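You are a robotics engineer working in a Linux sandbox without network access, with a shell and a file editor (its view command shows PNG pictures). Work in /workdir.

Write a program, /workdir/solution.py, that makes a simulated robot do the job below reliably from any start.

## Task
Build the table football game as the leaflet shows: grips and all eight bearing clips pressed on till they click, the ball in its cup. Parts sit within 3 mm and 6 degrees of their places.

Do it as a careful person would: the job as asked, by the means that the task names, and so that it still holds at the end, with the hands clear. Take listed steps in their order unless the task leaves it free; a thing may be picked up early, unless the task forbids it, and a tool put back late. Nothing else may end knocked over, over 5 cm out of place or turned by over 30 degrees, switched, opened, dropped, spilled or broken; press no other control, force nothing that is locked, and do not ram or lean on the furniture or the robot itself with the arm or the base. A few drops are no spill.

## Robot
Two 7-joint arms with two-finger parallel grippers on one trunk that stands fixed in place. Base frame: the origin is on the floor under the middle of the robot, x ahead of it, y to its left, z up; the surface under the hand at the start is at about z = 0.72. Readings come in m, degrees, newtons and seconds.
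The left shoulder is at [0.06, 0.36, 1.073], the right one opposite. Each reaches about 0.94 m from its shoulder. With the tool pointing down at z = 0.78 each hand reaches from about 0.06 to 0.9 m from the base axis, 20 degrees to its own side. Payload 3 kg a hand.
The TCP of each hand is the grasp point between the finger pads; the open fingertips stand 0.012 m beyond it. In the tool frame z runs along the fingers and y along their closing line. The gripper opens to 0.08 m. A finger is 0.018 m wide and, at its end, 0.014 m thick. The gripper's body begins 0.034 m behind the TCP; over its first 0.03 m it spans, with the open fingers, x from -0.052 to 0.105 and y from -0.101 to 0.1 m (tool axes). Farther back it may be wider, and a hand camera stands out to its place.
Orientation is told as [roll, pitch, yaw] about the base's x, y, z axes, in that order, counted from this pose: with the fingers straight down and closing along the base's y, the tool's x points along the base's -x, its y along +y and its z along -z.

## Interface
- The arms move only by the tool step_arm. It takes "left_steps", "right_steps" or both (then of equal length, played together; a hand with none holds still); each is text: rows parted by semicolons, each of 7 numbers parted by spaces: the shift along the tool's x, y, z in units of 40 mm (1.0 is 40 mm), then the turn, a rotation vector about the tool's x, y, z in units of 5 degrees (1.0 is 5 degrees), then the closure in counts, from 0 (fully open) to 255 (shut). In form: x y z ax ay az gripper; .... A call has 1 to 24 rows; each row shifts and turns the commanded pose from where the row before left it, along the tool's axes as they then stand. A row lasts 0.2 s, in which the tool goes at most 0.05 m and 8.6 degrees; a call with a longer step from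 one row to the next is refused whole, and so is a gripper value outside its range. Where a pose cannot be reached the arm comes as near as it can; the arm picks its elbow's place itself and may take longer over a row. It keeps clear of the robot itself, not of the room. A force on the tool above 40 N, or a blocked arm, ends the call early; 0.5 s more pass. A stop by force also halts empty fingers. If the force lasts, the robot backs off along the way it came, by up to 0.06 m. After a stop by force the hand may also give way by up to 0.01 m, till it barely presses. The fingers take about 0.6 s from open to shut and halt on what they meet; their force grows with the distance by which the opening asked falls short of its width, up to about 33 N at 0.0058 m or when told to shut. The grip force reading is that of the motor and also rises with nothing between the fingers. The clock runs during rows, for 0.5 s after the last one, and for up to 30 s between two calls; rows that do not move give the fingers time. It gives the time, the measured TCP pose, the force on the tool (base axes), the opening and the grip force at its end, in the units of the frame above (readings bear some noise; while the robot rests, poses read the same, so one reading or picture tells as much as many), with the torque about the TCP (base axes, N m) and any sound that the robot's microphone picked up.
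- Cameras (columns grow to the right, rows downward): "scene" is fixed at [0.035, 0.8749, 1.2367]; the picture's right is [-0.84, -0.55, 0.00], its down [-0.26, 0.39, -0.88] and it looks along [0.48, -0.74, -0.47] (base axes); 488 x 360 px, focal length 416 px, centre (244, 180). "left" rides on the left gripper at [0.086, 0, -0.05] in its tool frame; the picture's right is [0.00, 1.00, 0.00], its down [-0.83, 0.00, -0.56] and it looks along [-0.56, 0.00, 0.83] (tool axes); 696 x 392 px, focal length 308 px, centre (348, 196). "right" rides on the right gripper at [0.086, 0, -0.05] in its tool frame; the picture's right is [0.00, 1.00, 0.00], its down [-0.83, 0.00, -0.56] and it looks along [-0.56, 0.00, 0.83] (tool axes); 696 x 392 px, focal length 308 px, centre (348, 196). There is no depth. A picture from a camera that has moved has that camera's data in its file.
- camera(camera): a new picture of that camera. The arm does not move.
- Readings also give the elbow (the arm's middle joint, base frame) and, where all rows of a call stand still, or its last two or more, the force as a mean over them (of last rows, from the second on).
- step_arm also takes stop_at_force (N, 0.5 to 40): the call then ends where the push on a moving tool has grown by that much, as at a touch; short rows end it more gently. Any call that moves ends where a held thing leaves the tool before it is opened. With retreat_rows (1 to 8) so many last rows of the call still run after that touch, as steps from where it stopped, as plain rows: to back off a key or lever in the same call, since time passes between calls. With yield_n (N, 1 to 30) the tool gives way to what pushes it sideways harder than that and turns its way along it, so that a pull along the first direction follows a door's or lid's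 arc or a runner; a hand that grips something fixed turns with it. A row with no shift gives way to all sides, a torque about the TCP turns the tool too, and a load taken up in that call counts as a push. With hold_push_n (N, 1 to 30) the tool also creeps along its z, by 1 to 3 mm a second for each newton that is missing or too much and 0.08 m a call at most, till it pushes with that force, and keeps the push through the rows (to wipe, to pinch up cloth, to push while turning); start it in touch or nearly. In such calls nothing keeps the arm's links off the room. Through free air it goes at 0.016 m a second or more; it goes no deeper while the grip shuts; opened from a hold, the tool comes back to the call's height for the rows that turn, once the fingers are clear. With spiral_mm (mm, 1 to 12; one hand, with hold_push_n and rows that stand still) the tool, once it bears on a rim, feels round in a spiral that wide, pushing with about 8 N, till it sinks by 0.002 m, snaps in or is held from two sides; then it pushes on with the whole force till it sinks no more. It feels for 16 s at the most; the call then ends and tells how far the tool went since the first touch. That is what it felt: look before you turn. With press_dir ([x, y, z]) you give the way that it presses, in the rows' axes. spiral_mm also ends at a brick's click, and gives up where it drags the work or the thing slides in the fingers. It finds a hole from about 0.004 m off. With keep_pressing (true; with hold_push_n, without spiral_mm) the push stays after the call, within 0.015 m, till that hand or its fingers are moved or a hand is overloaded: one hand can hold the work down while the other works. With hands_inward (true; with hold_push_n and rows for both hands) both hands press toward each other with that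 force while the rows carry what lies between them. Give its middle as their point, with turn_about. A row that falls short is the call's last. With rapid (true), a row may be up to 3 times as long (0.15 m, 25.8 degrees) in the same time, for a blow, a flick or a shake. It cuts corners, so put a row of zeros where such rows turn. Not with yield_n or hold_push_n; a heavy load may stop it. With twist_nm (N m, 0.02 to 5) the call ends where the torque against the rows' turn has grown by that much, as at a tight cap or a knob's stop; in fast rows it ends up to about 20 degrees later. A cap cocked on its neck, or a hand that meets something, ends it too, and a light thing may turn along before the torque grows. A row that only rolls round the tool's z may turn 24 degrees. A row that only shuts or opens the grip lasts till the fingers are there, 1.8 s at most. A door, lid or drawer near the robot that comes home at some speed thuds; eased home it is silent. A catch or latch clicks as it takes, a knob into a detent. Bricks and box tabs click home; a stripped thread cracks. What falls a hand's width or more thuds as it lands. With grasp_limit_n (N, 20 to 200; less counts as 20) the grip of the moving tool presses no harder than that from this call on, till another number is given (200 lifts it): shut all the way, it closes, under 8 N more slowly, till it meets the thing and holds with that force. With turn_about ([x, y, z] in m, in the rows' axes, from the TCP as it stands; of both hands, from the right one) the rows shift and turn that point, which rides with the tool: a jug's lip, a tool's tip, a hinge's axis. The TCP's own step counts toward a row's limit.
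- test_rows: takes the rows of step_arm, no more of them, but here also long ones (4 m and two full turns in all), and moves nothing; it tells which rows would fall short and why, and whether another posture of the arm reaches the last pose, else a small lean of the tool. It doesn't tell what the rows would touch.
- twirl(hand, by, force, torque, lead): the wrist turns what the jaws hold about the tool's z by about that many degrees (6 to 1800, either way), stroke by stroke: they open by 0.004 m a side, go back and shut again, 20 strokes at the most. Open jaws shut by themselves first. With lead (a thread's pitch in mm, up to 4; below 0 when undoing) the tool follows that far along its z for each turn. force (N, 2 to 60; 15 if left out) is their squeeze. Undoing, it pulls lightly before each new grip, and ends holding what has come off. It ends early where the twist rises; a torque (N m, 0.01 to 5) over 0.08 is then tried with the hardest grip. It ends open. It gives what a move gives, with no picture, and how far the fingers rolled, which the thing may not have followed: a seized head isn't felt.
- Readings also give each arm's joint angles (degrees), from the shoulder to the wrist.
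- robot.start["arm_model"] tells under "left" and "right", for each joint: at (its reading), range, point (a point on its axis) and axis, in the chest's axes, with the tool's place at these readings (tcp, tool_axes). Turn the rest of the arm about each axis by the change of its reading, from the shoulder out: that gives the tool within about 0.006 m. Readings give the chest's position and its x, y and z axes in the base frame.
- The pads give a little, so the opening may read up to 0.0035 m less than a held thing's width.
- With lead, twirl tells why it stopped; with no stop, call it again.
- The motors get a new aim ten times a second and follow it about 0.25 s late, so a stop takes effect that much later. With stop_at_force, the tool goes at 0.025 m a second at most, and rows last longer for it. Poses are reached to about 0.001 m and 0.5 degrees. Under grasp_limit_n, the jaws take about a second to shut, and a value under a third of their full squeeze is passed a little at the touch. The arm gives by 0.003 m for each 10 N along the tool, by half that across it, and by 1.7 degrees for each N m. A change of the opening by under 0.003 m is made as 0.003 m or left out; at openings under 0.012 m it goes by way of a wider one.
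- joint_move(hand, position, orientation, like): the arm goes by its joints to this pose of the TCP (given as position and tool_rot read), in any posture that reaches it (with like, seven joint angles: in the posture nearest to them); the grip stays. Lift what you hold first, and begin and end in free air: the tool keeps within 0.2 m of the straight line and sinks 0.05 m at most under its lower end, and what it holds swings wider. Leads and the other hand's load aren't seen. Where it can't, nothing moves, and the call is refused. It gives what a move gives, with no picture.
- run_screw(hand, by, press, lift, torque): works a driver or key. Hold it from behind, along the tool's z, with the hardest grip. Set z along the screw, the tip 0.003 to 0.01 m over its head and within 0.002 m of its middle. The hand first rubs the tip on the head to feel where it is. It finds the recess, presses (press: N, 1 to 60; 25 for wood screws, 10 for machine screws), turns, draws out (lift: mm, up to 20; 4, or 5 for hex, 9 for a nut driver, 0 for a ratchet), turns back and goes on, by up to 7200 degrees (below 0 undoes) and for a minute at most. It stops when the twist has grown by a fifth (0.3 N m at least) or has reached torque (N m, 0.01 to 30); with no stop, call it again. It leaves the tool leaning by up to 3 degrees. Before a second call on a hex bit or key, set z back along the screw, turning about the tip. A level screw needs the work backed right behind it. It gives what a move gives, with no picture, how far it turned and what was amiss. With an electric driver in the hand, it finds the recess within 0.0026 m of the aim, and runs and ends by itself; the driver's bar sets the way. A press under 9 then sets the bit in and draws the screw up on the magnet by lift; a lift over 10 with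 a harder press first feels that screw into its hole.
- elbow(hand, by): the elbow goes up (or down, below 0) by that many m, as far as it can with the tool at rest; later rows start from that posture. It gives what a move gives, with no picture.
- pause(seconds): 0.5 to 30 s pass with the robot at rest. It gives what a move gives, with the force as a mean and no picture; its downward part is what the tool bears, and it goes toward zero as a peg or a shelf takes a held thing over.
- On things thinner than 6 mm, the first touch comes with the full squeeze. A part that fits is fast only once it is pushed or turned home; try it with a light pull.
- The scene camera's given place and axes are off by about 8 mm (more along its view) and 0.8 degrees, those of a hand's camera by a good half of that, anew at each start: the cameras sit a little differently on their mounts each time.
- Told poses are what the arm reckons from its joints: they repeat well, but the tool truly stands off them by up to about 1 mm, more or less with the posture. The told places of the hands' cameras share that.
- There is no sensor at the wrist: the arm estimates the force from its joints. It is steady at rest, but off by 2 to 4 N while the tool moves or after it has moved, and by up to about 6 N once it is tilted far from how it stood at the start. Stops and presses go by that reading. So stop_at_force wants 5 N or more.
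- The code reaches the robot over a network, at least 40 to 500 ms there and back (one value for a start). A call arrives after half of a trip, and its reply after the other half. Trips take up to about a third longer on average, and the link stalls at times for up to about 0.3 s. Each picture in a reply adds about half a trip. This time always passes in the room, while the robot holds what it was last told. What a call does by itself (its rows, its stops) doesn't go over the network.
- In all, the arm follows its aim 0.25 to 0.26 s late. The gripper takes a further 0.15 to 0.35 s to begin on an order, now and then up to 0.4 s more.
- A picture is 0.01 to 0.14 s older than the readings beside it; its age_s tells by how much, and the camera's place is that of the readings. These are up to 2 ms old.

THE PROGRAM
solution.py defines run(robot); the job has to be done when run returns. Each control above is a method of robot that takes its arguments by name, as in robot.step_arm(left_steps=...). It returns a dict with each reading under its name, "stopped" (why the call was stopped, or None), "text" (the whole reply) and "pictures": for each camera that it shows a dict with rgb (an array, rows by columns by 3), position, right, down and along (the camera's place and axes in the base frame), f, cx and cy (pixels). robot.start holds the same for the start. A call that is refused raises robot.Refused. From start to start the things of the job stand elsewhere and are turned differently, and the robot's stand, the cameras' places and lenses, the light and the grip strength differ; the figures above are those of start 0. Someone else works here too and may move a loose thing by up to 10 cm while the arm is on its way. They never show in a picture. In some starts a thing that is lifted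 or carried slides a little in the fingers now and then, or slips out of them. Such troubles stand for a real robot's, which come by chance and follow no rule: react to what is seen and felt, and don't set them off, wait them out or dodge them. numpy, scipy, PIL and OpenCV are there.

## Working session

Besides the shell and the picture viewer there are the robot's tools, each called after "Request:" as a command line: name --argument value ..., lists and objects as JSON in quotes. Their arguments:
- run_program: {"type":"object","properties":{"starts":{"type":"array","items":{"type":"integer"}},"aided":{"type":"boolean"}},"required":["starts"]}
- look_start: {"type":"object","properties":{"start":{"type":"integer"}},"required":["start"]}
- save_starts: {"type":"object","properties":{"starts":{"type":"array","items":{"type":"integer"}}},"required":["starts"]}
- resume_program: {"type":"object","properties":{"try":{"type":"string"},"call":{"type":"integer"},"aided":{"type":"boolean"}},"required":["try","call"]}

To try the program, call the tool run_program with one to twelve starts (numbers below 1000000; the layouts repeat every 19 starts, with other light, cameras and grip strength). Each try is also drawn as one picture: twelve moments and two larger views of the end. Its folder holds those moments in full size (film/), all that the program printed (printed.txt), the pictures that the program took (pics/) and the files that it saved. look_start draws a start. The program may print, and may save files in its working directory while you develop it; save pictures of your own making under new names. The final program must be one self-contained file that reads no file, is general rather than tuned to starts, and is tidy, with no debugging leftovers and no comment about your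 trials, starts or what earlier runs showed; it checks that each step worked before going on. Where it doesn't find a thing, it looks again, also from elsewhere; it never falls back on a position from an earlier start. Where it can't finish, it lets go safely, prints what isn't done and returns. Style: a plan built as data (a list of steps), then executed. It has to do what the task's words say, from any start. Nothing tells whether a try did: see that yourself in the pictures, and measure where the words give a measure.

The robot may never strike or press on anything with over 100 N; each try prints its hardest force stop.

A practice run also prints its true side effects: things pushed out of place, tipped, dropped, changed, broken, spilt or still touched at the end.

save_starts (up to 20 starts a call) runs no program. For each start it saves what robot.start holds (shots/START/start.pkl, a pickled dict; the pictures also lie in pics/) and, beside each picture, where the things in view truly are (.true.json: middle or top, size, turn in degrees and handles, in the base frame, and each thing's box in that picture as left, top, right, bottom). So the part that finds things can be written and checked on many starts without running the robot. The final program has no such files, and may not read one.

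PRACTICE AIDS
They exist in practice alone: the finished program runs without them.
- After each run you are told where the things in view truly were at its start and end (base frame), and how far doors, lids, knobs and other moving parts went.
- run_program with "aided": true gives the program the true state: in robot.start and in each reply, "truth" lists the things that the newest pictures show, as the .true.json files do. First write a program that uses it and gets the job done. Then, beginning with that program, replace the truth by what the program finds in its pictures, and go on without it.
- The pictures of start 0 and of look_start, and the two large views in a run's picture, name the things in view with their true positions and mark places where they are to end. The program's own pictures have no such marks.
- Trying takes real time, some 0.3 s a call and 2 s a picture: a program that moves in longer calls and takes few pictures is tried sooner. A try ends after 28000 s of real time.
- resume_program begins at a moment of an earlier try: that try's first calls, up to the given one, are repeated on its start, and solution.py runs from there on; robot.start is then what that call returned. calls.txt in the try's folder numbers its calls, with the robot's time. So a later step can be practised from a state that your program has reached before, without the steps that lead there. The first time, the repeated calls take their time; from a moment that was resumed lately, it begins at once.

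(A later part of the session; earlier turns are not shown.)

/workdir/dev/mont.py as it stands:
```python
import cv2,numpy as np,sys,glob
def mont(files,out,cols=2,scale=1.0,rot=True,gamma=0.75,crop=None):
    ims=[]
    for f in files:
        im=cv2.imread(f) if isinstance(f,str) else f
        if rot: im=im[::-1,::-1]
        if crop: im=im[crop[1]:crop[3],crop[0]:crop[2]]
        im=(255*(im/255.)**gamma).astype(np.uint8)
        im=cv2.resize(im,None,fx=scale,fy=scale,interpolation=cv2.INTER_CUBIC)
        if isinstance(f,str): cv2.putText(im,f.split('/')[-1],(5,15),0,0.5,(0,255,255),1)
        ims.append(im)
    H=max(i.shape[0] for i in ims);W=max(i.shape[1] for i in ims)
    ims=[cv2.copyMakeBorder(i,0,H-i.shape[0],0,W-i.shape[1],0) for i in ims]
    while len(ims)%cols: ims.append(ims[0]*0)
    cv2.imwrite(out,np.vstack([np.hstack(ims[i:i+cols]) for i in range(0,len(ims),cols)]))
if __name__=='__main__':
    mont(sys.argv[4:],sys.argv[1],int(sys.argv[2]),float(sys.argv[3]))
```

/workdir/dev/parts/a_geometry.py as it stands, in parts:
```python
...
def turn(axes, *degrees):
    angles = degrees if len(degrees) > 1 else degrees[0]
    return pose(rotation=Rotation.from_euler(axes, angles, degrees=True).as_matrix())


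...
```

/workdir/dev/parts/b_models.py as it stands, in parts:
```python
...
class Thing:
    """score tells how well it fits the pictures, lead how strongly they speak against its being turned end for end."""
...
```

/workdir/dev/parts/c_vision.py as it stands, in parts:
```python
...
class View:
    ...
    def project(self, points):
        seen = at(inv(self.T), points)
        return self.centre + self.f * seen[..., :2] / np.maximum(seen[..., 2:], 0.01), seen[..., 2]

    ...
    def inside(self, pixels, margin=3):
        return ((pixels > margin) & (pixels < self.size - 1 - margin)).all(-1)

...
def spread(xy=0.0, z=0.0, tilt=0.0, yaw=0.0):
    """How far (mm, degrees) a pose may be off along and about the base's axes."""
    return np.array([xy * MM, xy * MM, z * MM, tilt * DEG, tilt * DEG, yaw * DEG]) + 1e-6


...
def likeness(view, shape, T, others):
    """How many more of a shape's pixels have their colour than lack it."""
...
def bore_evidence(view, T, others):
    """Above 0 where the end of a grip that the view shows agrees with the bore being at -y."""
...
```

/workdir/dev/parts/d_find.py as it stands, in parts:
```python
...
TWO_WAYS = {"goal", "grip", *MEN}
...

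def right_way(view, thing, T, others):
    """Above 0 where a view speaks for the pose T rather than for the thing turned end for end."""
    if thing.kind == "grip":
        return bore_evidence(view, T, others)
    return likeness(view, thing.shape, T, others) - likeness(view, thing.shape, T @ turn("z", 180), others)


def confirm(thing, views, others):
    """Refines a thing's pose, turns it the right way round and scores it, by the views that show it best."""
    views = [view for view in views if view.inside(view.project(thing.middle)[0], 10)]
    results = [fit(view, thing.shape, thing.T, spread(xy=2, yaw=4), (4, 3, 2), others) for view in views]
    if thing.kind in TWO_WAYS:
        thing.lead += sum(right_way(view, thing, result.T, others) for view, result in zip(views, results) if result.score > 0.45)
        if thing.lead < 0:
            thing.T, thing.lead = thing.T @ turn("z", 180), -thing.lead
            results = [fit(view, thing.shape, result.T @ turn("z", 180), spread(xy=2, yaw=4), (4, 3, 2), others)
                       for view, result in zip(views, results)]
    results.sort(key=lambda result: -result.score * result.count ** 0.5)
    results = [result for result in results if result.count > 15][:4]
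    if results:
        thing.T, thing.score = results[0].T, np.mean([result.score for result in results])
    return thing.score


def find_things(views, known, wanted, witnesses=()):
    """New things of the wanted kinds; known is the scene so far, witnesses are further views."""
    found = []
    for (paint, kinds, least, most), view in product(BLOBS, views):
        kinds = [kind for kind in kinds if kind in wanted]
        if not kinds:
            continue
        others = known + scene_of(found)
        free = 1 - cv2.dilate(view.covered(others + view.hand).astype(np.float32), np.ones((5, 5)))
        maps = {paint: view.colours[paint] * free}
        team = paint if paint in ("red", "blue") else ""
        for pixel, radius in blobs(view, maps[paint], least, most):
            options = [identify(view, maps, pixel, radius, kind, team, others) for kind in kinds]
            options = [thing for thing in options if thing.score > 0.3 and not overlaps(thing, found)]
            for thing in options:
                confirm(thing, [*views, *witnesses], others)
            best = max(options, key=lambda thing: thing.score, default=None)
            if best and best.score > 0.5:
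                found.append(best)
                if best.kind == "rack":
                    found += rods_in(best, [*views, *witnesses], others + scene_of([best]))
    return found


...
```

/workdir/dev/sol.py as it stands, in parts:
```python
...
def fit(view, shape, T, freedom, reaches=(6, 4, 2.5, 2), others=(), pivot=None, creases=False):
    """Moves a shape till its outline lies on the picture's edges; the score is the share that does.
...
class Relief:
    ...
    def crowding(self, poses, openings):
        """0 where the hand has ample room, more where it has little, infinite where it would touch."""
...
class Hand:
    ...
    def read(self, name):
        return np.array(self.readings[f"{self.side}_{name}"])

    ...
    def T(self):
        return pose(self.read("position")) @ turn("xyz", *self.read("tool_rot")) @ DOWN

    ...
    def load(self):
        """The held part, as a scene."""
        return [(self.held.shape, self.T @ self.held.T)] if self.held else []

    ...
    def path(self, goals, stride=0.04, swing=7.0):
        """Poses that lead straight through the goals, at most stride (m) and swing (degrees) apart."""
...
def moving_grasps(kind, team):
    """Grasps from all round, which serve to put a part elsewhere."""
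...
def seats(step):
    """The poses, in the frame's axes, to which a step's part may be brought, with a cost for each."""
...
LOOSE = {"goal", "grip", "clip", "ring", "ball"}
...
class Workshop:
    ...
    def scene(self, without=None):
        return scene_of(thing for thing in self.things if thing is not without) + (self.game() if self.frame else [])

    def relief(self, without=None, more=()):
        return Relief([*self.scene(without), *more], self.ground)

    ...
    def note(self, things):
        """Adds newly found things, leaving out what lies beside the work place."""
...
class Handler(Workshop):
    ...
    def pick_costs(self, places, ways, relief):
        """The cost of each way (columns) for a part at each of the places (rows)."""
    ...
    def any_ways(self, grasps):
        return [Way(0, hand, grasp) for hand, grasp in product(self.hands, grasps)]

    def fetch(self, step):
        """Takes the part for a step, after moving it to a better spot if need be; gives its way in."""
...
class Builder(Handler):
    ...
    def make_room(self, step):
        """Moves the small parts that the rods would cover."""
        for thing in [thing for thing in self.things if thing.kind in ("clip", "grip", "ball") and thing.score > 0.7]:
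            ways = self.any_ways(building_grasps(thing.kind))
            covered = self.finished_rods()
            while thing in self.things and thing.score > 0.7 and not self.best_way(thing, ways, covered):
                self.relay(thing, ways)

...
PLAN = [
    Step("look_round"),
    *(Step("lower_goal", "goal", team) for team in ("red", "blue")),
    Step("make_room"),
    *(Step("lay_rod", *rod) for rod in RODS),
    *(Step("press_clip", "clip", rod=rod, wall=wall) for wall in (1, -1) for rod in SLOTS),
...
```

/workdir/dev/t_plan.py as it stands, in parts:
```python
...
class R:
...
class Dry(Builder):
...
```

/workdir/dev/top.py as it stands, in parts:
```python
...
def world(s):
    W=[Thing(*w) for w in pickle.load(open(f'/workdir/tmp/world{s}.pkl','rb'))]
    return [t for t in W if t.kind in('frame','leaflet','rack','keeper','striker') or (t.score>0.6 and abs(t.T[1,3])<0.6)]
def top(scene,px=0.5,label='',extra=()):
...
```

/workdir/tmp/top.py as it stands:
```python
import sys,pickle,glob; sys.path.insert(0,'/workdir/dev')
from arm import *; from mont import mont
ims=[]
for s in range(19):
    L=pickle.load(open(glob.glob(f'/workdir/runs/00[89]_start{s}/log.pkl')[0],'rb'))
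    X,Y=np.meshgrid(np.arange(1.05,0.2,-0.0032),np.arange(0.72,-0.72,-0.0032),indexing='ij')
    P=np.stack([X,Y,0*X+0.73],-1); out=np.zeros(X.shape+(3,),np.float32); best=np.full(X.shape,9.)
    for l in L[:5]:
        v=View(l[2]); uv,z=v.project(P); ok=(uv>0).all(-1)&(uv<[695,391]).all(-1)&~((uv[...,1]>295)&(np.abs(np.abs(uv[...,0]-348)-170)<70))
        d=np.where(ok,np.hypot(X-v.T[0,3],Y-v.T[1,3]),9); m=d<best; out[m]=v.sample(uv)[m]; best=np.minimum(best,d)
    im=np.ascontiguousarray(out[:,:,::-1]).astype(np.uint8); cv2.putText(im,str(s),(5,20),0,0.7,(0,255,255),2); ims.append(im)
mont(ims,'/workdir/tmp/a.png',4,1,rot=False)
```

```bash
cd /workdir/dev/parts; cat i_*.py j_*.py z_*.py; cd ..; cat build.sh harness.py t_plan.py top.py
```

```text
# ---------------------------------------------------------------- building

CLICK_LIMIT = 35


def ring(radius, count):
    return [(radius * np.cos(angle), radius * np.sin(angle)) for angle in np.arange(count) * 2 * np.pi / count]


# Offsets (mm) from a seat, across the way in, that are tried in turn.
OFFSETS = {"goal": [(1.3, 0), (1.3, 1), (1.3, -1), (2.6, 0), (2.6, 1.8), (2.6, -1.8), (4, 0)],
           "rod": [(x, 0) for x in (0, 0.7, -0.7, 1.4, -1.4, 2.2, -2.2)],
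           "clip": [(0, 0), (0, 0.8), (0, -0.8), *product((1.6, -1.6), (0, 0.8, -0.8)), (0, 1.6), (0, -1.6)],
           "grip": [(0, 0), *ring(1.1, 6), *ring(2.1, 10)]}


class Socket:
    """A seat as the holding hand sees it. Its z points back along the way in; lengths are in mm."""

    def __init__(self, hand, seat):
        self.hand, self.seat = hand, seat
        self.axes = turn("x", -90) if hand.held.kind == "grip" else np.eye(4)
        self.inward = -(seat @ self.axes)[:3, 2]

    def tool(self, x, y, height):
        return self.seat @ shift(*at(self.axes, np.multiply((x, y, height), MM))) @ inv(self.hand.held.T)

    @property
    def height(self):
        return (self.tool(0, 0, 0)[:3, 3] - self.hand.T[:3, 3]) @ self.inward / MM

    def enter(self, offsets, start, end, enough):
        """Feels its way in from start toward end till the part is lower than enough; gives the offset that did it."""
        hand = self.hand
        for offset in offsets:
            hand.feel(self.tool(*offset, start))
            if hand.feel(self.tool(*offset, end), 0.003) and hand.opening < hand.held.grasp.width - 0.003:
                raise Trouble(f"the {hand.held.kind} has slipped out")
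            log('enter', offset, f'h{self.height:.1f}', (inv(self.seat @ self.axes) @ hand.T @ hand.held.T)[:2, 3] * 1000)  # DBG
            if self.height < enough:
                return offset
            start = self.height + 2
            hand.move(self.tool(*offset, start))
        raise Trouble(f"the {hand.held.kind} does not go in")


class Builder(Handler):
    """The steps of the plan. Each one checks its result and raises Trouble if it is wanting."""

    def look_round(self, step):
        self.survey()

    def make_room(self, step):
        """Moves the small parts that the rods would cover."""
        for thing in [thing for thing in self.things if thing.kind in ("clip", "grip", "ball") and thing.score > 0.7]:
            ways = self.any_ways(building_grasps(thing.kind))
            covered = self.finished_rods()
            while thing in self.things and thing.score > 0.7 and not self.best_way(thing, ways, covered):
                self.relay(thing, ways)

    def bring(self, step):
        """Fetches a step's part and holds it over its seat, measured afresh."""
        way = self.fetch(step)
        hand, T = way.hand, self.frame.T
        for _ in range(4):
            goal = self.hover(hand, T @ way.seat @ lead_in(step.kind) @ inv(hand.held.T))
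            self.travel(hand, goal)
            view = hand.view()
            self.check_load(hand, view)
            before, T = self.frame.T, self.measure_frame(hand, view)
            if T is None:
                T = self.frame.T
            elif gap(before, T)[0] < 0.004:
                if gap(hand.aim, goal)[0] > 0.001:
                    self.travel(hand, goal)
                    self.check_load(hand, hand.view())
                hand.clicked = False
                return hand, Socket(hand, T @ way.seat)
        raise Trouble("the frame could not be measured")

    def finish(self, step, hand, seat):
        """Lets go of a part and looks whether it sits."""
        thing = self.let_go(hand)
        view = hand.view()
        result = fit(view, thing.shape, seat, spread(1.5, 0.5, 0.5, 1.5), (6, 4, 3, 2), self.scene())
        log('seated', thing.kind, f'{result.score:.2f}', result.count, twist(inv(seat) @ result.T) * 1000)  # DBG
        show(view, [(thing.shape, result.T)], 'seated')  # DBG
        self.built[step] = Thing(step.kind, step.team, min((T for T, _ in seats(step)), key=lambda T: gap(self.frame.T @ T, seat)[1]))

    def lower_goal(self, step):
        """Comes down clear of the pocket's rim, then moves back against it, off the pitch's edge."""
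        hand, socket = self.bring(step)
        _, aside = socket.enter(OFFSETS["goal"], 57, 4.8, 6.2)
        socket.enter([(x, aside) for x in (-0.4, -1.2, -2.2)], 4.8, -2.5, 1.6)
        self.finish(step, hand, socket.seat)

    def lay_rod(self, step):
        hand, socket = self.bring(step)
        socket.enter(OFFSETS["rod"], 23, -3, 2)
        self.finish(step, hand, socket.seat)

    def press_on(self, hand, inward):
        """Pushes harder and harder, giving way to the sides, till it clicks or the force is at its limit."""
        rest, start = hand.force, hand.T
        while not hand.clicked and gap(start, hand.T)[0] < 0.016:
            force = hand.force - rest
            push = -force @ inward
            if push > CLICK_LIMIT or hand.play([pose(inward * 1.5 * MM + (force + push * inward) * 0.06 * MM) @ hand.aim])["stopped"]:
                break
        log('pressed', hand.clicked, f'{-(hand.force - rest) @ inward:.0f}N', f'{gap(start, hand.T)[0] * 1000:.1f}mm')  # DBG

    def press_clip(self, step):
        hand, socket = self.bring(step)
        socket.enter(OFFSETS["clip"], 15, -2, 5)
        self.press_on(hand, socket.inward)
        hand.move(hand.T, settle=True)
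        if not hand.clicked:
            raise Trouble("the clip did not click")
        self.finish(step, hand, socket.seat)

    def press_grip(self, step):
        """The other hand's shut fingers stand behind the rod's cap and take the push."""
        hand, socket = self.bring(step)
        brace = self.other(hand)
        rod = socket.seat @ shift(y=-(BARE_END + 28 - BORE) * MM)
        behind = [rod @ tool((0, (CAP_END - 9) * MM, PAD), yaw) for yaw in (90, -90)]
        stand = behind[self.effort(brace, np.array(behind), np.array([0, 0.5])).argmin()]
        brace.set_opening(0, now=False)
        self.travel(brace, self.hover(brace, pose(socket.inward * 0.007) @ stand), alone=False)
        if brace.feel(pose(socket.inward * 0.007) @ stand) or brace.feel(stand):
            raise Trouble("the bracing hand met something")
        if hand.feel(socket.tool(0, 0, BORE + 6)):
            raise Trouble("the grip met something")
        socket.enter(OFFSETS["grip"], BORE + 6, -6, 12)
        self.press_on(hand, socket.inward)
        home = self.frame.T @ seats(step)[0][0]
        hand.move(socket.tool(0, 0, 0), settle=True)
        brace.move(pose(socket.inward * 0.003) @ stand, self.hover(brace, pose(socket.inward * 0.003) @ stand))
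        if not hand.clicked:
            raise Trouble("the grip did not click")
        hand.feel(socket.tool(0, 0, (socket.seat - home)[:3, 3] @ socket.inward / MM))
        self.finish(step, hand, home)

    def measure_rod(self, step, view):
        """How far (m) a rod has slid from its middle position, and how far (degrees) its men lean."""
        rod = self.built[Step("lay_rod", *step.rod)]
        seat = self.frame.T @ rod_seat(*step.rod)
        others = [item for item in self.scene() if item[0] is not rod.shape]
        freedom = np.array([0.5 * MM, 6 * MM, 0.3 * MM, 1e-6, 8 * DEG, 1e-6])
        starts = [seat @ shift(y=y * MM) @ turn("y", lean) for y, lean in product((0, -9, 9), (0, -14, 14))]
        best = max((fit(view, rod.shape, T, freedom, (10, 6, 4, 2), others, T) for T in starts), key=lambda result: result.score)
        six = twist(inv(seat) @ best.T)
        log('rod', f'{best.score:.2f}', best.count, f'{six[1] * 1000:.1f}mm {six[4] / DEG:.1f}deg')  # DBG
        show(view, [(rod.shape, best.T)], 'rod')  # DBG
        if best.score < 0.45:
            raise Trouble("the rod is not seen in its bearings")
        return six[1], six[4] / DEG

    def straighten(self, step):
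        """Pinching a man stands him upright; then the rod is slid to the middle."""
        grasps = [grasp_at((0, y, 4), yaw, 0, 10.8, 22, roll=0) for y, yaw in product(MEN[step.rod[0]], (90, -90))]
        rod = self.built[Step("lay_rod", *step.rod)]
        relief = Relief([item for item in self.scene() if item[0] is not rod.shape], self.ground)
        ways = self.any_ways(grasps)
        way = ways[self.pick_costs([self.frame.T @ rod.T], ways, relief).argmin()]
        hand = way.hand
        for _ in range(4):
            hand.set_opening(0.08, now=False)
            self.travel(hand, raised(self.frame.T @ rod.T @ way.grasp.T, 0.1))
            view = hand.view()
            T = self.measure_frame(hand, view)
            if T is None:
                continue
            slide, lean = self.measure_rod(step, view)
            if abs(slide) < 1.5 * MM and abs(lean) < 3.5:
                return
            goal = T @ rod.T @ shift(y=slide) @ way.grasp.T
            hand.set_opening(way.grasp.opening, now=False)
            hand.move(self.hover(hand, goal))
            if hand.feel(goal):
                raise Trouble("the hand met something on its way to the rod")
            hand.set_opening(0)
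            hand.feel(T @ rod.T @ way.grasp.T, 0.003, 10)
            hand.set_opening(way.grasp.opening)
            hand.move(self.hover(hand, hand.aim))
        raise Trouble("the rod does not stay straight")

    def place_ball(self, step):
        hand, socket = self.bring(step)
        socket.enter([(0, 0)], 9, -3, 4)
        self.finish(step, hand, socket.seat)

    def clear_hands(self, step):
        for hand in self.hands:
            if not hand.parked:
                self.park(hand)

    def recover(self):
        """After a trouble: frees both hands and looks at the place again."""
        self.bad_trips.append(self.last_trip)
        where = self.last_trip[0].T[:3, 3]
        for hand in self.hands:
            if hand.held and hand.opening < hand.held.grasp.width - 0.003:
                hand.held = None
            if not hand.held and not hand.parked:
                hand.set_opening(min(0.08, hand.opening + 0.008))
            if at(hand.aim, self.bulk(hand))[:, 2].min() < SAFE_LEVEL:
                hand.feel(self.hover(hand, hand.aim), force=15)
        for hand in self.hands:
            load = hand.held
            if load:
                place = None if load.kind in MEN else self.choose_spot(hand, load, load.grasp, self.any_ways(building_grasps(load.kind)))
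                self.set_down(hand, load.home if place is None else place)
        self.look_again(where)


# ---------------------------------------------------------------- the plan

RODS = sorted(SLOTS, key=lambda rod: rod[1] != "red")
PLAN = [
    Step("look_round"),
    *(Step("lower_goal", "goal", team) for team in ("red", "blue")),
    Step("make_room"),
    *(Step("lay_rod", *rod) for rod in RODS),
    *(Step("press_clip", "clip", rod=rod, wall=wall) for wall in (1, -1) for rod in SLOTS),
    *(Step("press_grip", "grip", rod[1], rod) for rod in RODS),
    *(Step("straighten", rod=rod) for rod in SLOTS),
    Step("place_ball", "ball"),
    Step("clear_hands"),
]
TRIES = 5


def carry_out(builder, step):
    """Tries a step till it has worked; tells whether it has."""
    builder.bad_trips.clear()
    for attempt in range(TRIES):
        try:
            if attempt and builder.ground is not None:
                builder.recover()
            getattr(builder, step.action)(step)
            return True
        except Trouble as trouble:
            print(f"{step}: {trouble}")
            log('TROUBLE', step, trouble)  # DBG
    return False


def run(robot):
    builder = Builder(robot)
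    for number, step in enumerate(PLAN):
        if not carry_out(builder, step):
            print("Not done:", "; ".join(map(str, PLAN[number:])))
            return
    print("The game is built.")
def log(*a): pass  # DBG
def show(*a): pass  # DBG
cat /workdir/dev/parts/[a-z]_*.py > /workdir/dev/sol.py
"""dev only: records calls and replies; replays a recording up to a call for resume_program"""
import pickle,time,os,json,numpy as np,cv2
KNOWN={'stopped','text','t','pictures','truth'}
class Rec:
    def __init__(s,robot):
        s.robot=robot; s.start=robot.start; s.Refused=robot.Refused; s.n=0; s.log=[]; s.f=open('trace.txt','w'); s.keep(('start',{},robot.start))
    def keep(s,e):
        name,a,r=e
        if isinstance(r,dict):
            r=dict(r); r['pictures']={k:dict(p,rgb=cv2.imencode('.png',p['rgb'])[1]) for k,p in (r.get('pictures') or {}).items() if k!='scene' or name!='start'}
        with open('rec.pkl','ab') as f: pickle.dump((name,a,r),f)
    def note(s,*a):
        print(*a,file=s.f,flush=True)
    def __getattr__(s,name):
        def call(**a):
            s.n+=1
            try: r=getattr(s.robot,name)(**a)
            except s.Refused as e:
                s.keep((name,a,str(e))); s.note(s.n,name,'REFUSED',e); raise
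            s.keep((name,a,r))
            if name!='camera':
                sides=[h for h in('left','right') if h+'_steps' in a or a.get('hand')==h] or ['left','right']
                opt={k:v for k,v in a.items() if not k.endswith('steps') and k not in('hand','position','orientation','like')}
                s.note(s.n,name,opt or '','t%.1f'%r['t'],*[f"{h[0]} p{np.round(np.array(r[h+'_position'])*1000,1).tolist()} r{r[h+'_tool_rot']} F{r[h+'_contact_force']} w{r[h+'_grip_width']*1000:.1f}" for h in sides],r.get('stopped') or '',*[f'{k}={v}' for k,v in r.items() if k not in KNOWN and not k.startswith(('left','right','chest'))])
            else: s.note(s.n,'camera',a['camera'])
            return r
        return call
def load(folder):
    out=[]
    with open(folder+'/rec.pkl','rb') as f:
        while True:
            try: name,a,r=pickle.load(f)
            except EOFError: return out
            out.append((name,a,r))
def unpack(r):
    return dict(r,pictures={k:dict(p,rgb=cv2.imdecode(p['rgb'],1)) for k,p in r['pictures'].items()})
class End(BaseException): pass
class Replay:
    """feeds the recorded replies up to call `upto`, then goes live (or raises End)"""
    def __init__(s,folder,upto=None,live=None):
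        s.log=load(folder); s.n=0; s.upto=len(s.log)-1 if upto is None else upto; s.live=live; s.start=unpack(s.log[0][2])
        s.Refused=live.Refused if live else type('Refused',(Exception,),{})
    def __getattr__(s,name):
        def call(**a):
            s.n+=1
            if s.n>s.upto:
                if s.live is None: raise End()
                return getattr(s.live,name)(**a)
            nm,b,r=s.log[s.n]
            if nm!=name: print('REPLAY DIVERGED at',s.n,nm,name); raise End()
            if isinstance(r,str): raise s.Refused(r)
            return unpack(r)
        return call
def attach(sol,rec):
    import off
    def log(*a): rec.note('   #',*[np.round(x,4 if np.abs(x).max()<1.2 else 2).tolist() if isinstance(x,np.ndarray) else (round(x,4) if isinstance(x,float) else x) for x in a])
    def show(view,things,name): cv2.imwrite(f'v{rec.count():03d}_{name}.jpg',off.draw(view,things,scale=2,creases=False)[::-1,::-1])
    sol.log,sol.show=log,show
class Quiet:
    pass
def start(robot,sol,folder=None,upto=None):
    rep=Replay(folder,upto,robot) if folder else None
    rec=Rec(rep or robot); rec.count=lambda: rec.n
    attach(sol,rec); return rec

def save(shop,rec,extra=None):
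    st=dict(shop={k:v for k,v in shop.__dict__.items() if k not in('hands','readings','robot')},
            readings={k:v for k,v in shop.readings.items() if k!='pictures'},
            hands=[{k:v for k,v in h.__dict__.items() if k not in('robot','readings','chain')} for h in shop.hands],extra=extra)
    pickle.dump(st,open(f'state_{rec.n}.pkl','wb')); rec.note('   @ state',rec.n)
def restore(robot,sol,folder,n,cls=None):
    import glob
    folder=glob.glob(f'/workdir/runs/{folder}*')[0]
    st=pickle.load(open(f'{folder}/state_{n}.pkl','rb'))
    rec=start(robot,sol); rec.n=n; rec.start=dict(st['readings'],pictures={})
    shop=(cls or sol.Workshop)(rec); shop.__dict__.update(st['shop'])
    for h,d in zip(shop.hands,st['hands']): h.__dict__.update(d)
    return shop,rec,st['extra']
"""offline: plans every step on the detected worlds"""
import sys; sys.path.insert(0,'/workdir/dev')
from top import *
from multiprocessing import Pool
cv2.setNumThreads(1)
class R:
    Refused=Exception
    def __init__(s,n): s.start=pickle.load(open(f'/workdir/shots/{n}/start.pkl','rb'))
class Dry(Builder):
    out=''
    def search(s,enough,rounds=2): pass
    def take(s,hand,thing,grasp):
        s.cost=s.pick_costs([thing.T],[Way(0,hand,grasp)],s.relief(thing))[0,0]
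        s.things.remove(thing); hand.held=Load(thing.kind,thing.team,inv(grasp.shut),thing.score,0,grasp); return True
    def set_down(s,hand,place):
        l=hand.held; hand.held=None; s.things.append(Thing(l.kind,l.team,place,l.score)); s.out+=f' <{l.kind[:2]}{s.cost:.1f}>'
def plan(W,n=0):
    shop=Dry(R(n)); shop.frame=W[0]; shop.things=[t for t in W[1:] if t.kind not in LOOSE]; shop.note([t for t in W[1:] if t.kind in LOOSE]); t0=time.time()
    for step in PLAN:
        try:
            if step.action=='make_room': shop.make_room(step)
            if not step.kind: continue
            way=shop.fetch(step); way.hand.held=None; shop.built[step]=Thing(step.kind,step.team,seats(step)[0][0])
            if shop.cost>2.2 or way.cost>2.2: shop.out+=f' {step.kind[:2]}{shop.cost:.1f}/{way.cost:.1f}'
        except Trouble as e: shop.out+=f' [{e}]'
    return f'{time.time()-t0:.0f}s'+shop.out
def one(n): return f'{n}: '+plan(world(n),n)
if __name__=='__main__':
    with Pool(2) as p:
        for l in p.imap(one,[int(a) for a in sys.argv[1:]] or range(19)): print(l,flush=True)
import sys; sys.path.insert(0,'/workdir/dev')
from off import *
def world(s):
    W=[Thing(*w) for w in pickle.load(open(f'/workdir/tmp/world{s}.pkl','rb'))]
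    return [t for t in W if t.kind in('frame','leaflet','rack','keeper','striker') or (t.score>0.6 and abs(t.T[1,3])<0.6)]
def top(scene,px=0.5,label='',extra=()):
    im=np.full((int(800*px),int(1300*px),3),128,np.uint8)
    solids=[(at(T,s.points),s.paint) for sh,T in scene for s in sh.solids]
    def P(p): return np.round(np.c_[(0.65-p[:,1]),(1.0-p[:,0])]*1000*px*16).astype(np.int32)
    for p,c in sorted(solids,key=lambda a:a[0][:,2].max()):
        cv2.fillConvexPoly(im,cv2.convexHull(P(p)),tuple(RGB[c][::-1].tolist()),cv2.LINE_AA,4)
    for p in extra: cv2.polylines(im,[P(p)],True,(0,255,255),1,cv2.LINE_AA,4)
    cv2.putText(im,label,(5,20),0,0.7,(0,255,255),2)
    return im
if __name__=='__main__':
    ims=[top(scene_of(world(s)),0.4,str(s)) for s in range(19)]
    mont(ims[:12],'/workdir/tmp/a.png',3,1,False,1)
    mont(ims[12:],'/workdir/tmp/b.png',3,1,False,1)
```

View /workdir/start0/pics/000_scene.png

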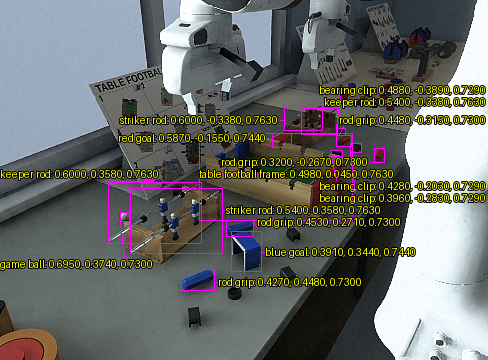

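```bash
cd /workdir; ls runs; ls tmp | head -80; cat dev/off.py; cat dev/tr.sh; cat solution.py | head -60; ls shots/0 shots/0/pics
```

```text
002_start1
003_start0
004_start0
005_start0
006_start0
007_start0
008_start0
008_start1
008_start10
008_start11
008_start2
008_start3
008_start4
008_start5
008_start6
008_start7
008_start8
008_start9
009_start12
009_start13
009_start14
009_start15
009_start16
009_start17
009_start18
010_start0
011_start0
012_start0
012_start7
013_start0
014_start0
015_start0
016_start0
017_start0
a.png
a.py
after.txt
b.png
before.txt
c.png
cal.pkl
cal_new.txt
f1.py
ff.pkl
leaf.png
leaf0.png
leaf1.png
leaf2.png
scenes0.png
scenes1.png
top.py
world0.pkl
world1.pkl
world10.pkl
world11.pkl
world12.pkl
world13.pkl
world14.pkl
world15.pkl
world16.pkl
world17.pkl
world18.pkl
world2.pkl
world3.pkl
world4.pkl
world5.pkl
world6.pkl
world7.pkl
world8.pkl
world9.pkl
import sys,pickle,glob,time; sys.path.insert(0,'/workdir/dev')
from sol import *
from mont import mont
np.set_printoptions(precision=3,suppress=True,linewidth=200)
def survey(s): return pickle.load(open(glob.glob(f'/workdir/runs/00[89]_start{s}/log.pkl')[0],'rb'))
def tcp(r,side): return pose(r[side+'_position'])@turn('xyz',*r[side+'_tool_rot'])@DOWN
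def view_of(e,fix=np.eye(4)):
    side,r,p,t=e
    return View(p,fix,[(fingers_model(r[side+'_grip_width']),tcp(r,side))])
def draw(view, things, scale=2, creases=True, gamma=0.8):
    im = (255 * (view.image[:, :, ::-1] / 255.) ** gamma).astype(np.uint8)
    im = cv2.resize(im, None, fx=scale, fy=scale, interpolation=cv2.INTER_CUBIC)
    for k, (shape, T) in enumerate(things):
        o = view.outline(shape, T, things[:k] + things[k + 1:], spacing=2.5, creases=creases)
        for uv, p in zip(o.pixels, o.paints):
            cv2.circle(im, tuple(int(v) for v in ((uv + 0.5) * scale - 0.5) * 16), 10, (0, 255, 255) if p[0] != p[1] else (255, 0, 255), -1, cv2.LINE_AA, 4)
    return im
def showmaps(v):
    im=np.full(v.image.shape,110.)
    for n,c in dict(red=(0,0,255),blue=(255,60,0),green=(0,200,0),wood=(60,170,220),black=(0,0,0),white=(255,255,255)).items():
        im+=v.colours[n][...,None]*(np.array(c)-110.)
    im[v.covered(v.hand)]*=0.6
    return np.clip(im,0,255).astype(np.uint8)
def residuals(view,shape,T,others,scale=2,reach=4,creases=False):
    im = (255 * (view.image[:, :, ::-1] / 255.) ** 0.8).astype(np.uint8)
    im = cv2.resize(im, None, fx=scale, fy=scale, interpolation=cv2.INTER_CUBIC)
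    o=view.search(view.outline(shape,T,others,creases=creases),reach)
    for uv,n,d,s in zip(o.pixels,o.normals,o.offsets,o.strength):
        P=lambda p: tuple(int(v) for v in ((p + 0.5) * scale - 0.5) * 16)
        c=(255,0,255) if s<6 else (0,255,0) if abs(d)<0.6 else (0,255,255) if abs(d)<1.2 else (0,0,255)
        cv2.circle(im,P(uv),14,c,-1,cv2.LINE_AA,4)
        if s>=6 and abs(d)>0.6: cv2.line(im,P(uv),P(uv+n*d*4),c,1,cv2.LINE_AA,4)
    return im
def recall(folder,n,state):
    """(shop, hand, view) for camera call n of a recorded run; state = (folder,n) of a saved state"""
    import harness,sol
    st=pickle.load(open(glob.glob(f'/workdir/runs/{state[0]}*/state_{state[1]}.pkl')[0],'rb'))
    L=harness.load(glob.glob(f'/workdir/runs/{folder}*')[0])
    last=max(int(l.split()[0]) for l in open(glob.glob(f'/workdir/runs/{folder}*/trace.txt')[0]) if l[0].isdigit())
    k=len(L)-1-(last-n)
    class R: start=dict(st['readings']); Refused=Exception
    shop=Workshop(R); shop.__dict__.update(st['shop'])
    for h,d in zip(shop.hands,st['hands']): h.__dict__.update(d)
    for name,a,r in L[1:k+1]:
        if isinstance(r,dict): shop.readings.update({x:y for x,y in r.items() if x!='pictures'})
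    name,a,r=L[k]; hand=shop.hands[a['camera']=='right']
    return shop,hand,hand.view(harness.unpack(r)['pictures'][hand.side])
# usage: tr.sh folder from [to]
awk -v a=$2 -v b=${3:-99999} '/^[0-9]/{n=$1} n>=a && n<=b' /workdir/runs/$1*/trace.txt | sed 's/step_arm/s/; s/joint_move/J/; s/, /,/g; s/stop_at_force/saf/' | cut -c1-${4:-200}
import sys; sys.path.insert(0,'/workdir/dev')
import sol,harness
from sol import *
def run(robot):
    shop,robot,_=harness.restore(robot,sol,'015_start0',277); log=sol.log
    for k,step in enumerate([Step('grip','red',('keeper','red')),Step('grip','red',('striker','red'))]):
        hand,brace=shop.hands[1],shop.hands[0]
        opts=[(shop.choose(t,step,[hand]),t) for t in shop.things if (t.kind,t.team)==('grip','red')]
        (cost,hand,grasp,seat),thing=min(opts,key=lambda o:o[0][0]); log('choose',np.array([o[0][0] for o in opts]),hand.side,grasp.T[:3,3],grasp.T[:3,0])
        hand.set_opening(0.06,now=False)
        shop.travel(hand,raised(thing.T@grasp.T,0.06))
        shop.inspect(hand,thing,hand.view())
        shop.take(hand,thing,grasp)
        hand.move(raised(hand.aim,0.07),settle=True)
        sol.show(hand.view(),[(hand.held.shape,hand.T@hand.held.T)],'held')
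        def back(F,d): return F@seat@shift(y=d*MM)@inv(hand.held.T)
        shop.travel(hand,raised(back(shop.frame.T,BORE+8),0.035))
        F=shop.check_frame(hand,hand.view())
        R=F@rod_seat(*step.rod)
        B=R@tool(np.array([0,CAP_END-9-4,3])*MM,90)
        brace.set_opening(0,now=False)
        shop.travel(brace,raised(B,0.04),alone=False)
        F2=shop.check_frame(brace,brace.view())
        B=F2@rod_seat(*step.rod)@tool(np.array([0,CAP_END-9-4,3])*MM,90)
        brace.feel(B,6); brace.move(B@shift(-3.5*MM),settle=True)
        sol.show(brace.view(),[],'brace')
        hand.move(back(F,BORE+8),settle=True)
        sol.show(hand.view(),[(hand.held.shape,hand.T@hand.held.T)]+shop.game(F)[1:],'before')
        harness.save(shop,robot,(hand.side,seat,F))
        hand.feel(back(F,-25),7,0.003)
        d=at(inv(F@seat),(hand.T@hand.held.T)[:3,3]); log('at',d*1000, brace.read('contact_force'))
        for j in range(14):
            r=hand.play([hand.aim@inv(grasp.T)@shift(y=-1.5*MM)@grasp.T]*2)
            d=at(inv(F@seat),(hand.T@hand.held.T)[:3,3]); log('at',d*1000,brace.read('contact_force'),brace.read('position')*1000)
            if r['stopped'] or np.linalg.norm(hand.read('contact_force'))>33 or r.get('heard'): break
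        sol.show(hand.view(),[(hand.held.shape,hand.T@hand.held.T)],'pushed')
        hand.move(hand.aim@inv(grasp.T)@shift(y=j*1.5*MM)@grasp.T,settle=True)
        hand.set_opening(0.032); hand.held=None
        hand.move(raised(hand.aim,0.06),settle=True)
        brace.move(brace.aim@shift(3*MM),raised(brace.aim@shift(3*MM),0.06))
        v=hand.view(); r=fit(v,thing.shape,F@seat,spread(8,0.5,0.5,1),(20,12,8,5,3),others=shop.game()); log('placed',r.score,twist(inv(F@seat)@r.T)*1000)
        sol.show(v,[(thing.shape,r.T)],'placed')
        shop.built.append(Thing(step.kind,step.team,seat))
        harness.save(shop,robot)
shots/0:
pics
start.pkl

shots/0/pics:
000_left.json
000_left.png
000_left.true.json
000_right.json
000_right.png
000_right.true.json
000_scene.json
000_scene.png
000_scene.true.json
```

```bash
cd /workdir; export OMP_NUM_THREADS=1 OPENBLAS_NUM_THREADS=1; sh dev/build.sh; cat > tmp/diag.py <<'E'
import sys; sys.path.insert(0,'/workdir/dev')
from t_plan import *
import traceback
def diag(n):
    W=world(n)
    shop=Dry(R(n)); shop.frame=W[0]; shop.things=[t for t in W[1:] if t.kind not in LOOSE]; shop.note([t for t in W[1:] if t.kind in LOOSE])
    orig=shop.relay; marks=[]; txt=[]
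    def relay(thing,ways):
        try: orig(thing,ways)
        except Trouble as e:
            grasps = shop.any_ways(moving_grasps(thing.kind, thing.team) if thing.kind in LOOSE else [])
            costs = shop.pick_costs([thing.T], grasps, shop.relief(thing))[0]
            poses=np.array([thing.T@g.T for g in moving_grasps(thing.kind,thing.team)])
            room=shop.relief(thing).crowding(poses,[g.opening for g in moving_grasps(thing.kind,thing.team)])
            txt.append(f'{cur.action} {thing.kind} {thing.score:.2f} at {thing.T[:2,3]} room {np.isfinite(room).sum()} picks {np.isfinite(costs).sum()}')
            marks.append(thing.T[:3,3]+np.array([[-.02,-.02,0],[.02,-.02,0],[.02,.02,0],[-.02,.02,0]]))
            if len(marks)==1: ims.append(shop.scene())
            raise
    ims=[]
    shop.relay=relay
    for step in PLAN:
        cur=step
        try:
            if step.action=='make_room': shop.make_room(step)
            if not step.kind: continue
            way=shop.fetch(step); way.hand.held=None; shop.built[step]=Thing(step.kind,step.team,seats(step)[0][0])
        except Trouble as e: pass
    return n,sorted(set(txt)),top(ims[0] if ims else shop.scene(),0.45,str(n),marks)
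if __name__=='__main__':
    with Pool(2) as p: res=p.map(diag,[2,3,4,6,7,8,9,12,13],1)
    for n,t,_ in res: print(n,*t,sep='\n   ')
    mont([r[2] for r in res],'/workdir/tmp/a.png',3,1,False,1)
E
time python tmp/diag.py
```

```text
2
   make_room clip 0.92 at [ 0.619 -0.204] room 0 picks 0
   press_clip clip 0.93 at [0.772 0.041] room 0 picks 0
3
   make_room clip 0.73 at [0.767 0.235] room 0 picks 0
4
   place_ball ball 0.67 at [0.797 0.304] room 0 picks 0
6
   make_room clip 0.83 at [0.818 0.396] room 0 picks 0
7
   make_room clip 0.89 at [0.631 0.209] room 0 picks 0
   press_clip clip 0.89 at [0.631 0.209] room 0 picks 0
8
   make_room clip 0.90 at [ 0.827 -0.154] room 0 picks 0
   press_clip clip 0.90 at [ 0.827 -0.154] room 0 picks 0
9
   make_room clip 0.85 at [ 0.733 -0.119] room 0 picks 0
   press_clip clip 0.85 at [ 0.733 -0.119] room 0 picks 0
12
   make_room clip 0.92 at [0.585 0.19 ] room 0 picks 0
   place_ball ball 0.92 at [0.476 0.205] room 0 picks 0
13
   make_room clip 0.92 at [ 0.731 -0.153] room 0 picks 0
   press_clip clip 0.92 at [ 0.731 -0.153] room 0 picks 0
real	0m28.808s
user	0m53.016s
sys	0m0.458s
```

View /workdir/tmp/a.png

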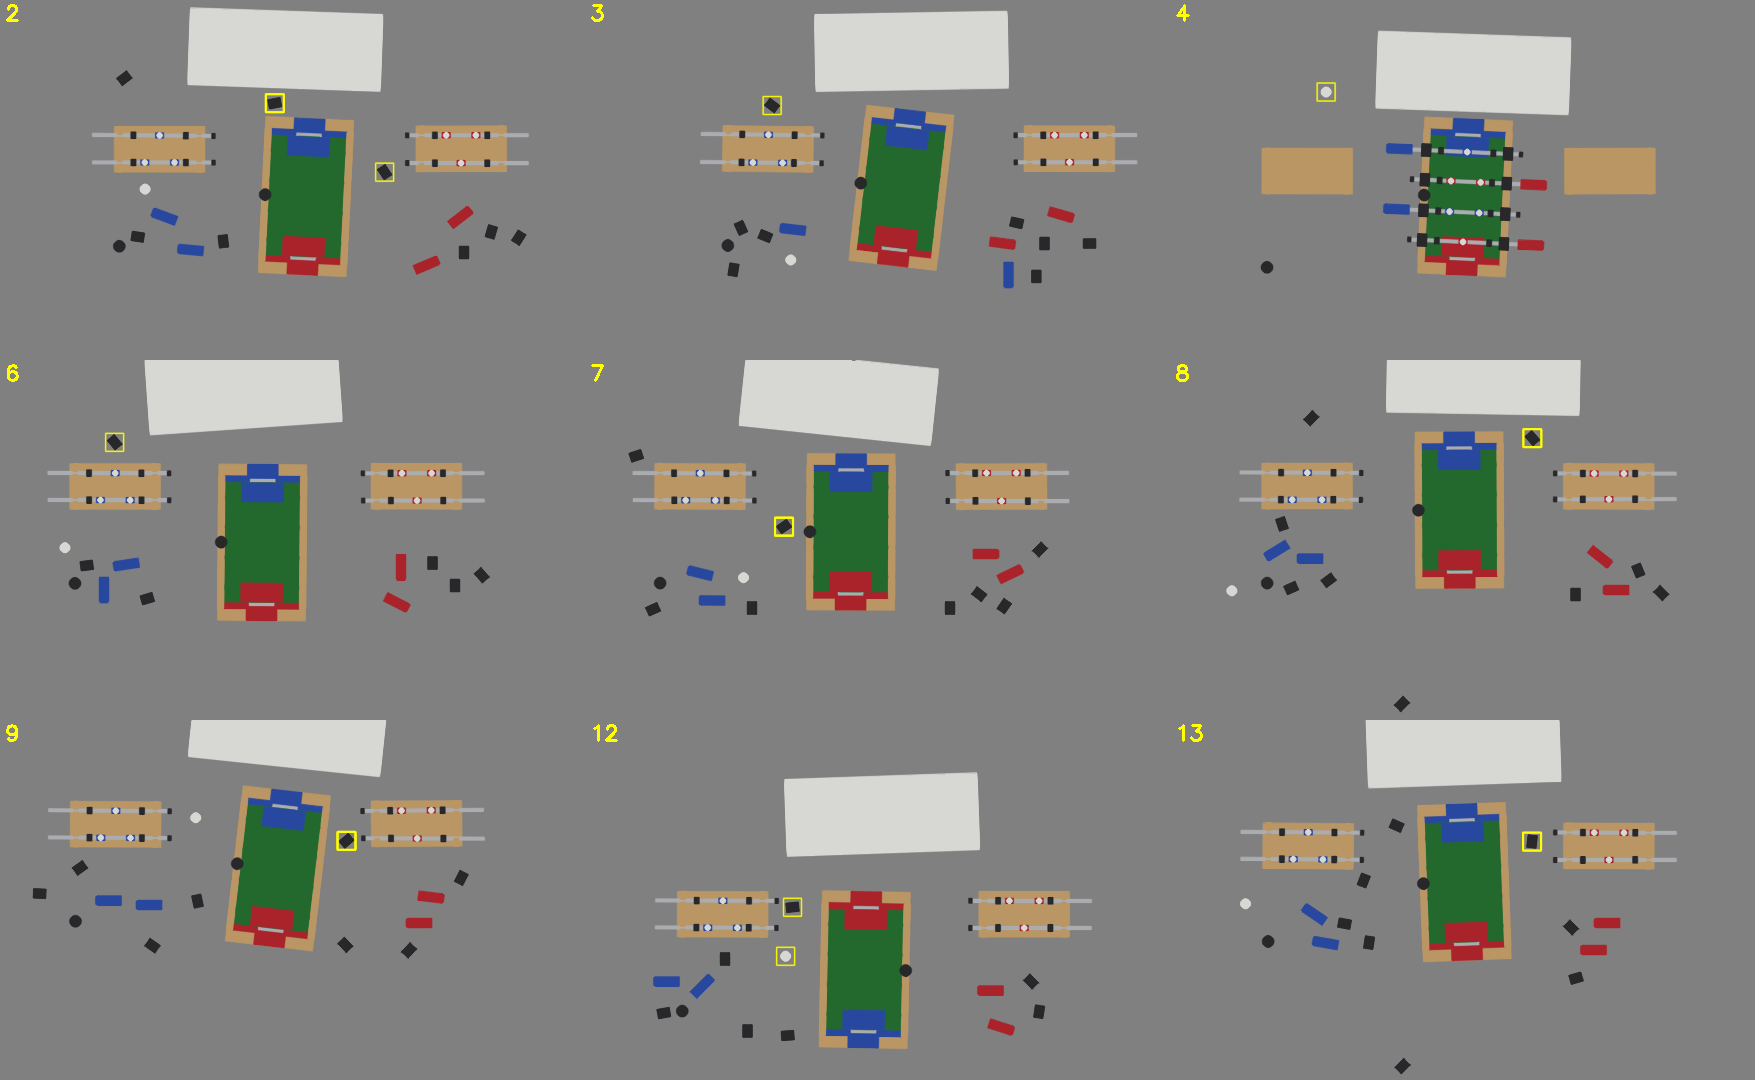

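```bash
cd /workdir; cat dev/t_find.py; python - <<'E'
import json
for t in json.load(open('/workdir/shots/0/pics/000_left.true.json'))[:6] if isinstance(json.load(open('/workdir/shots/0/pics/000_left.true.json')),list) else [json.load(open('/workdir/shots/0/pics/000_left.true.json'))]: print(str(t)[:1500])
E
ls runs/017_start0; cat runs/017_start0/printed.txt | head
```

```text
import sys; sys.path.insert(0,'/workdir/dev')
from off import *
from multiprocessing import Pool
cv2.setNumThreads(1)
CAL=pickle.load(open('/workdir/tmp/cal.pkl','rb'))
KEY={'table football frame':'frame','keeper rod':'keeper','striker rod':'striker','red goal':'goal','blue goal':'goal','game ball':'ball','rod grip':'grip','bearing clip':'clip'}
def one(s):
    L=survey(s); vs=[view_of(e,CAL[s,e[0]][0]) for e in L]; t0=time.time()
    d=pickle.load(open(f'/workdir/shots/{s}/start.pkl','rb'))
    v0=[view_of((side,d,d['pictures'][side],None),CAL[s,side][0]) for side in SIDES]
    known=[Thing('frame','',CAL[s,'left'][1])]
    known+=find_things(vs[:4],scene_of(known),{'rack'},vs[4:]+v0)
    lf=find_leaflet(vs+v0,scene_of(known)); known.append(lf)
    known+=find_things(vs[:4],scene_of(known),{'goal','grip','clip','ring','ball'},vs[4:]+v0)
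    truth={(t['name'],tuple(t['centre'])):t for e in L for t in e[3]}
    rack=[k for k in known if k.kind=='rack']
    line=f'{s} {time.time()-t0:.0f}s clips{sum(k.kind=="clip" and k.score>0.65 and abs(k.T[1,3])<0.63 for k in known)}|'
    used=set(); lows=[]
    for t in truth.values():
        if t['name'] not in KEY or 'frame' in t['name']: continue
        c=[k for k in known if k.kind==KEY[t['name']] and np.linalg.norm(k.middle-t['centre'])<0.006]
        if not c: line+=f" MISS {t['name']}{t['centre'][:2]}"; continue
        k=c[0]; used.add(k); e=1000*np.linalg.norm(k.middle-t['centre'])
        a=(heading(k.T)-t['yaw']+90+180)%360-180
        if k.kind=='clip' and abs((a+90)%180-90)>6: line+=f' clipyaw{a:.0f}'
        if k.kind=='goal' and abs(a)>6: line+=f' goalyaw{a:.0f}/{abs(k.lead):.0f}'
        if k.kind=='grip' and k.T[1,1]*k.T[1,3]<0: line+=f' gripdir{abs(k.lead):.0f}'
        if k.score<0.68 or e>4: line+=f' {k.kind}:{k.score:.2f}/{e:.1f}'
    line+=' | extra '+' '.join(f'{k.kind}:{k.score:.2f}'+(f'@{k.T[0,3]:.2f},{k.T[1,3]:.2f}' if k.score>0.55 and k.score<0.7 else '') for k in known if k not in used and k.kind not in('frame','leaflet','rack') and abs(k.T[1,3])<0.63 and (k.score<0.8 or k.kind not in ('clip','ring')))
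    pickle.dump([(k.kind,k.team,k.T,k.score) for k in known],open(f'/workdir/tmp/world{s}.pkl','wb'))
    return line
if __name__=='__main__':
    with Pool(2) as p:
        for l in p.imap(one,[int(a) for a in sys.argv[1:]] or range(19)): print(l)
{'time_s': 0.0, 'things': [{'name': 'table football frame', 'centre': [0.498, 0.045, 0.763], 'size': [0.201, 0.346, 0.086], 'yaw': -91.0, 'tilt': 0, 'foot_top_z': [0.72, 0.806], 'box': [0, 0, 234, 234]}, {'name': 'keeper rod', 'centre': [0.54, -0.338, 0.763], 'size': [0.063, 0.013, 0.272], 'yaw': 90.0, 'tilt': 90, 'foot_top_z': [0.732, 0.795]}, {'name': 'striker rod', 'centre': [0.6, -0.338, 0.763], 'size': [0.063, 0.013, 0.272], 'yaw': -90.0, 'tilt': 90, 'foot_top_z': [0.732, 0.795]}, {'name': 'red goal', 'centre': [0.587, -0.155, 0.744], 'size': [0.058, 0.033, 0.048], 'yaw': 88.0, 'tilt': 0, 'foot_top_z': [0.72, 0.768]}, {'name': 'striker rod', 'centre': [0.54, 0.358, 0.763], 'size': [0.063, 0.013, 0.272], 'yaw': 90.0, 'tilt': 90, 'foot_top_z': [0.732, 0.795], 'box': [278, 115, 563, 146]}, {'name': 'keeper rod', 'centre': [0.6, 0.358, 0.763], 'size': [0.063, 0.013, 0.272], 'yaw': -90.0, 'tilt': 90, 'foot_top_z': [0.732, 0.795], 'box': [286, 164, 541, 199]}, {'name': 'blue goal', 'centre': [0.391, 0.344, 0.744], 'size': [0.058, 0.033, 0.048], 'yaw': 151.0, 'tilt': 0, 'foot_top_z': [0.72, 0.768]}, {'name': 'game ball', 'centre': [0.695, 0.374, 0.73], 'size': [0.02, 0.02, 0.02], 'yaw': 124.0, 'tilt': 0, 'foot_top_z': [0.72, 0.74], 'box': [403, 220, 418, 235]}, {'name': 'rod grip', 'centre': [0.448, -0.315, 0.73], 'size': [0.02, 0.02, 0.056], 'yaw': 137.0, 'tilt': 90, 'foot_top_z': [0.72, 0.74]}, {'name': 'rod grip', 'centre': [0.32, -0.267, 0.73], 'size': [0.02, 0.02, 0.056], 
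calls.txt
film
film.png
pics
printed.txt
rec.pkl
solution.py
state_300.pkl
state_314.pkl
trace.txt
v283_grip.jpg
v288_held.jpg
v292_frame.jpg
v295_frame.jpg
v298_brace.jpg
v300_before.jpg
v309_pushed.jpg
v314_placed.jpg
v321_grip.jpg
v326_held.jpg
v330_frame.jpg
Traceback (most recent call last):
  File "solution.py", line 19, in run
    R=F@rod_seat(*step.rod)
      ~^~~~~~~~~~~~~~~~~~~~
ValueError: matmul: Input operand 0 does not have enough dimensions (has 0, gufunc core with signature (n?,k),(k,m?)->(n?,m?) requires 1)
```

```bash
cd /workdir; export OMP_NUM_THREADS=1 OPENBLAS_NUM_THREADS=1; python - <<'E'
import re
p='dev/parts/d_find.py'; s=open(p).read()
a=s.index('def right_way'); b=s.index('def find_things')
s=s[:a]+'''def confirm(thing, views, others):
    """Refines a thing's pose, turns it the right way round and scores it, by the views that show it best."""
    views = [view for view in views if view.inside(view.project(thing.middle)[0], 10)]

    def fits(T):
        return [fit(view, thing.shape, T, spread(xy=3, yaw=4), (7, 4, 3, 2), others) for view in views]

    def evidence(view, T):
        return bore_evidence(view, T, others) if thing.kind == "grip" else likeness(view, thing.shape, T, others)

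    results = fits(thing.T)
    if thing.kind in TWO_WAYS:
        turned = fits(thing.T @ turn("z", 180))
        thing.lead += sum(evidence(view, one.T) - evidence(view, other.T)
                          for view, one, other in zip(views, results, turned) if max(one.score, other.score) > 0.45)
        if thing.lead < 0:
            thing.T, thing.lead, results = thing.T @ turn("z", 180), -thing.lead, turned
    results.sort(key=lambda result: -result.score * result.count ** 0.5)
    results = [result for result in results if result.count > 15][:4]
    if results:
        thing.T, thing.score = results[0].T, np.mean([result.score for result in results])
    return thing.score


'''+s[b:]
open(p,'w').write(s)
p='dev/t_find.py'; s=open(p).read()
s=s.replace("(k.kind,k.team,k.T,k.score) for k in known","(k.kind,k.team,k.T,k.score,k.lead) for k in known")
open(p,'w').write(s)
E
sh dev/build.sh; time python dev/t_find.py
```

```text
0 14s clips8| | extra 
1 14s clips8| | extra grip:0.64@0.44,0.60 clip:0.50
2 20s clips8| | extra 
3 16s clips8| | extra grip:0.63@0.44,0.60 clip:0.79 ball:0.50
4 16s clips8| ball:0.65/0.6 | extra clip:0.55@0.56,-0.31 clip:0.60@0.74,-0.07 clip:0.56@0.75,0.07
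5 15s clips8| | extra ring:0.59@0.41,0.38
6 20s clips7| MISS bearing clip[0.493, -0.068] | extra 
7 18s clips8| | extra 
8 18s clips9| | extra clip:0.51 clip:0.72
9 18s clips8| keeper:0.67/1.4 | extra clip:0.51
10 15s clips8| gripdir11 clip:0.66/0.4 | extra ring:0.76 clip:0.70@0.43,0.45
11 16s clips8| | extra clip:0.66@0.47,0.43
12 20s clips8| | extra clip:0.53 clip:0.53
13 18s clips8| clipyaw91 clip:0.55/4.4 | extra clip:0.75
14 17s clips8| gripdir2 | extra clip:0.71
15 15s clips8| | extra 
16 14s clips7| ball:0.67/1.0 | extra clip:0.53
17 18s clips8| grip:0.95/4.2 grip:0.94/4.0 ball:0.57/1.1 | extra 
18 16s clips8| gripdir1 | extra 
real	2m45.061s
user	5m17.187s
sys	0m0.853s
```

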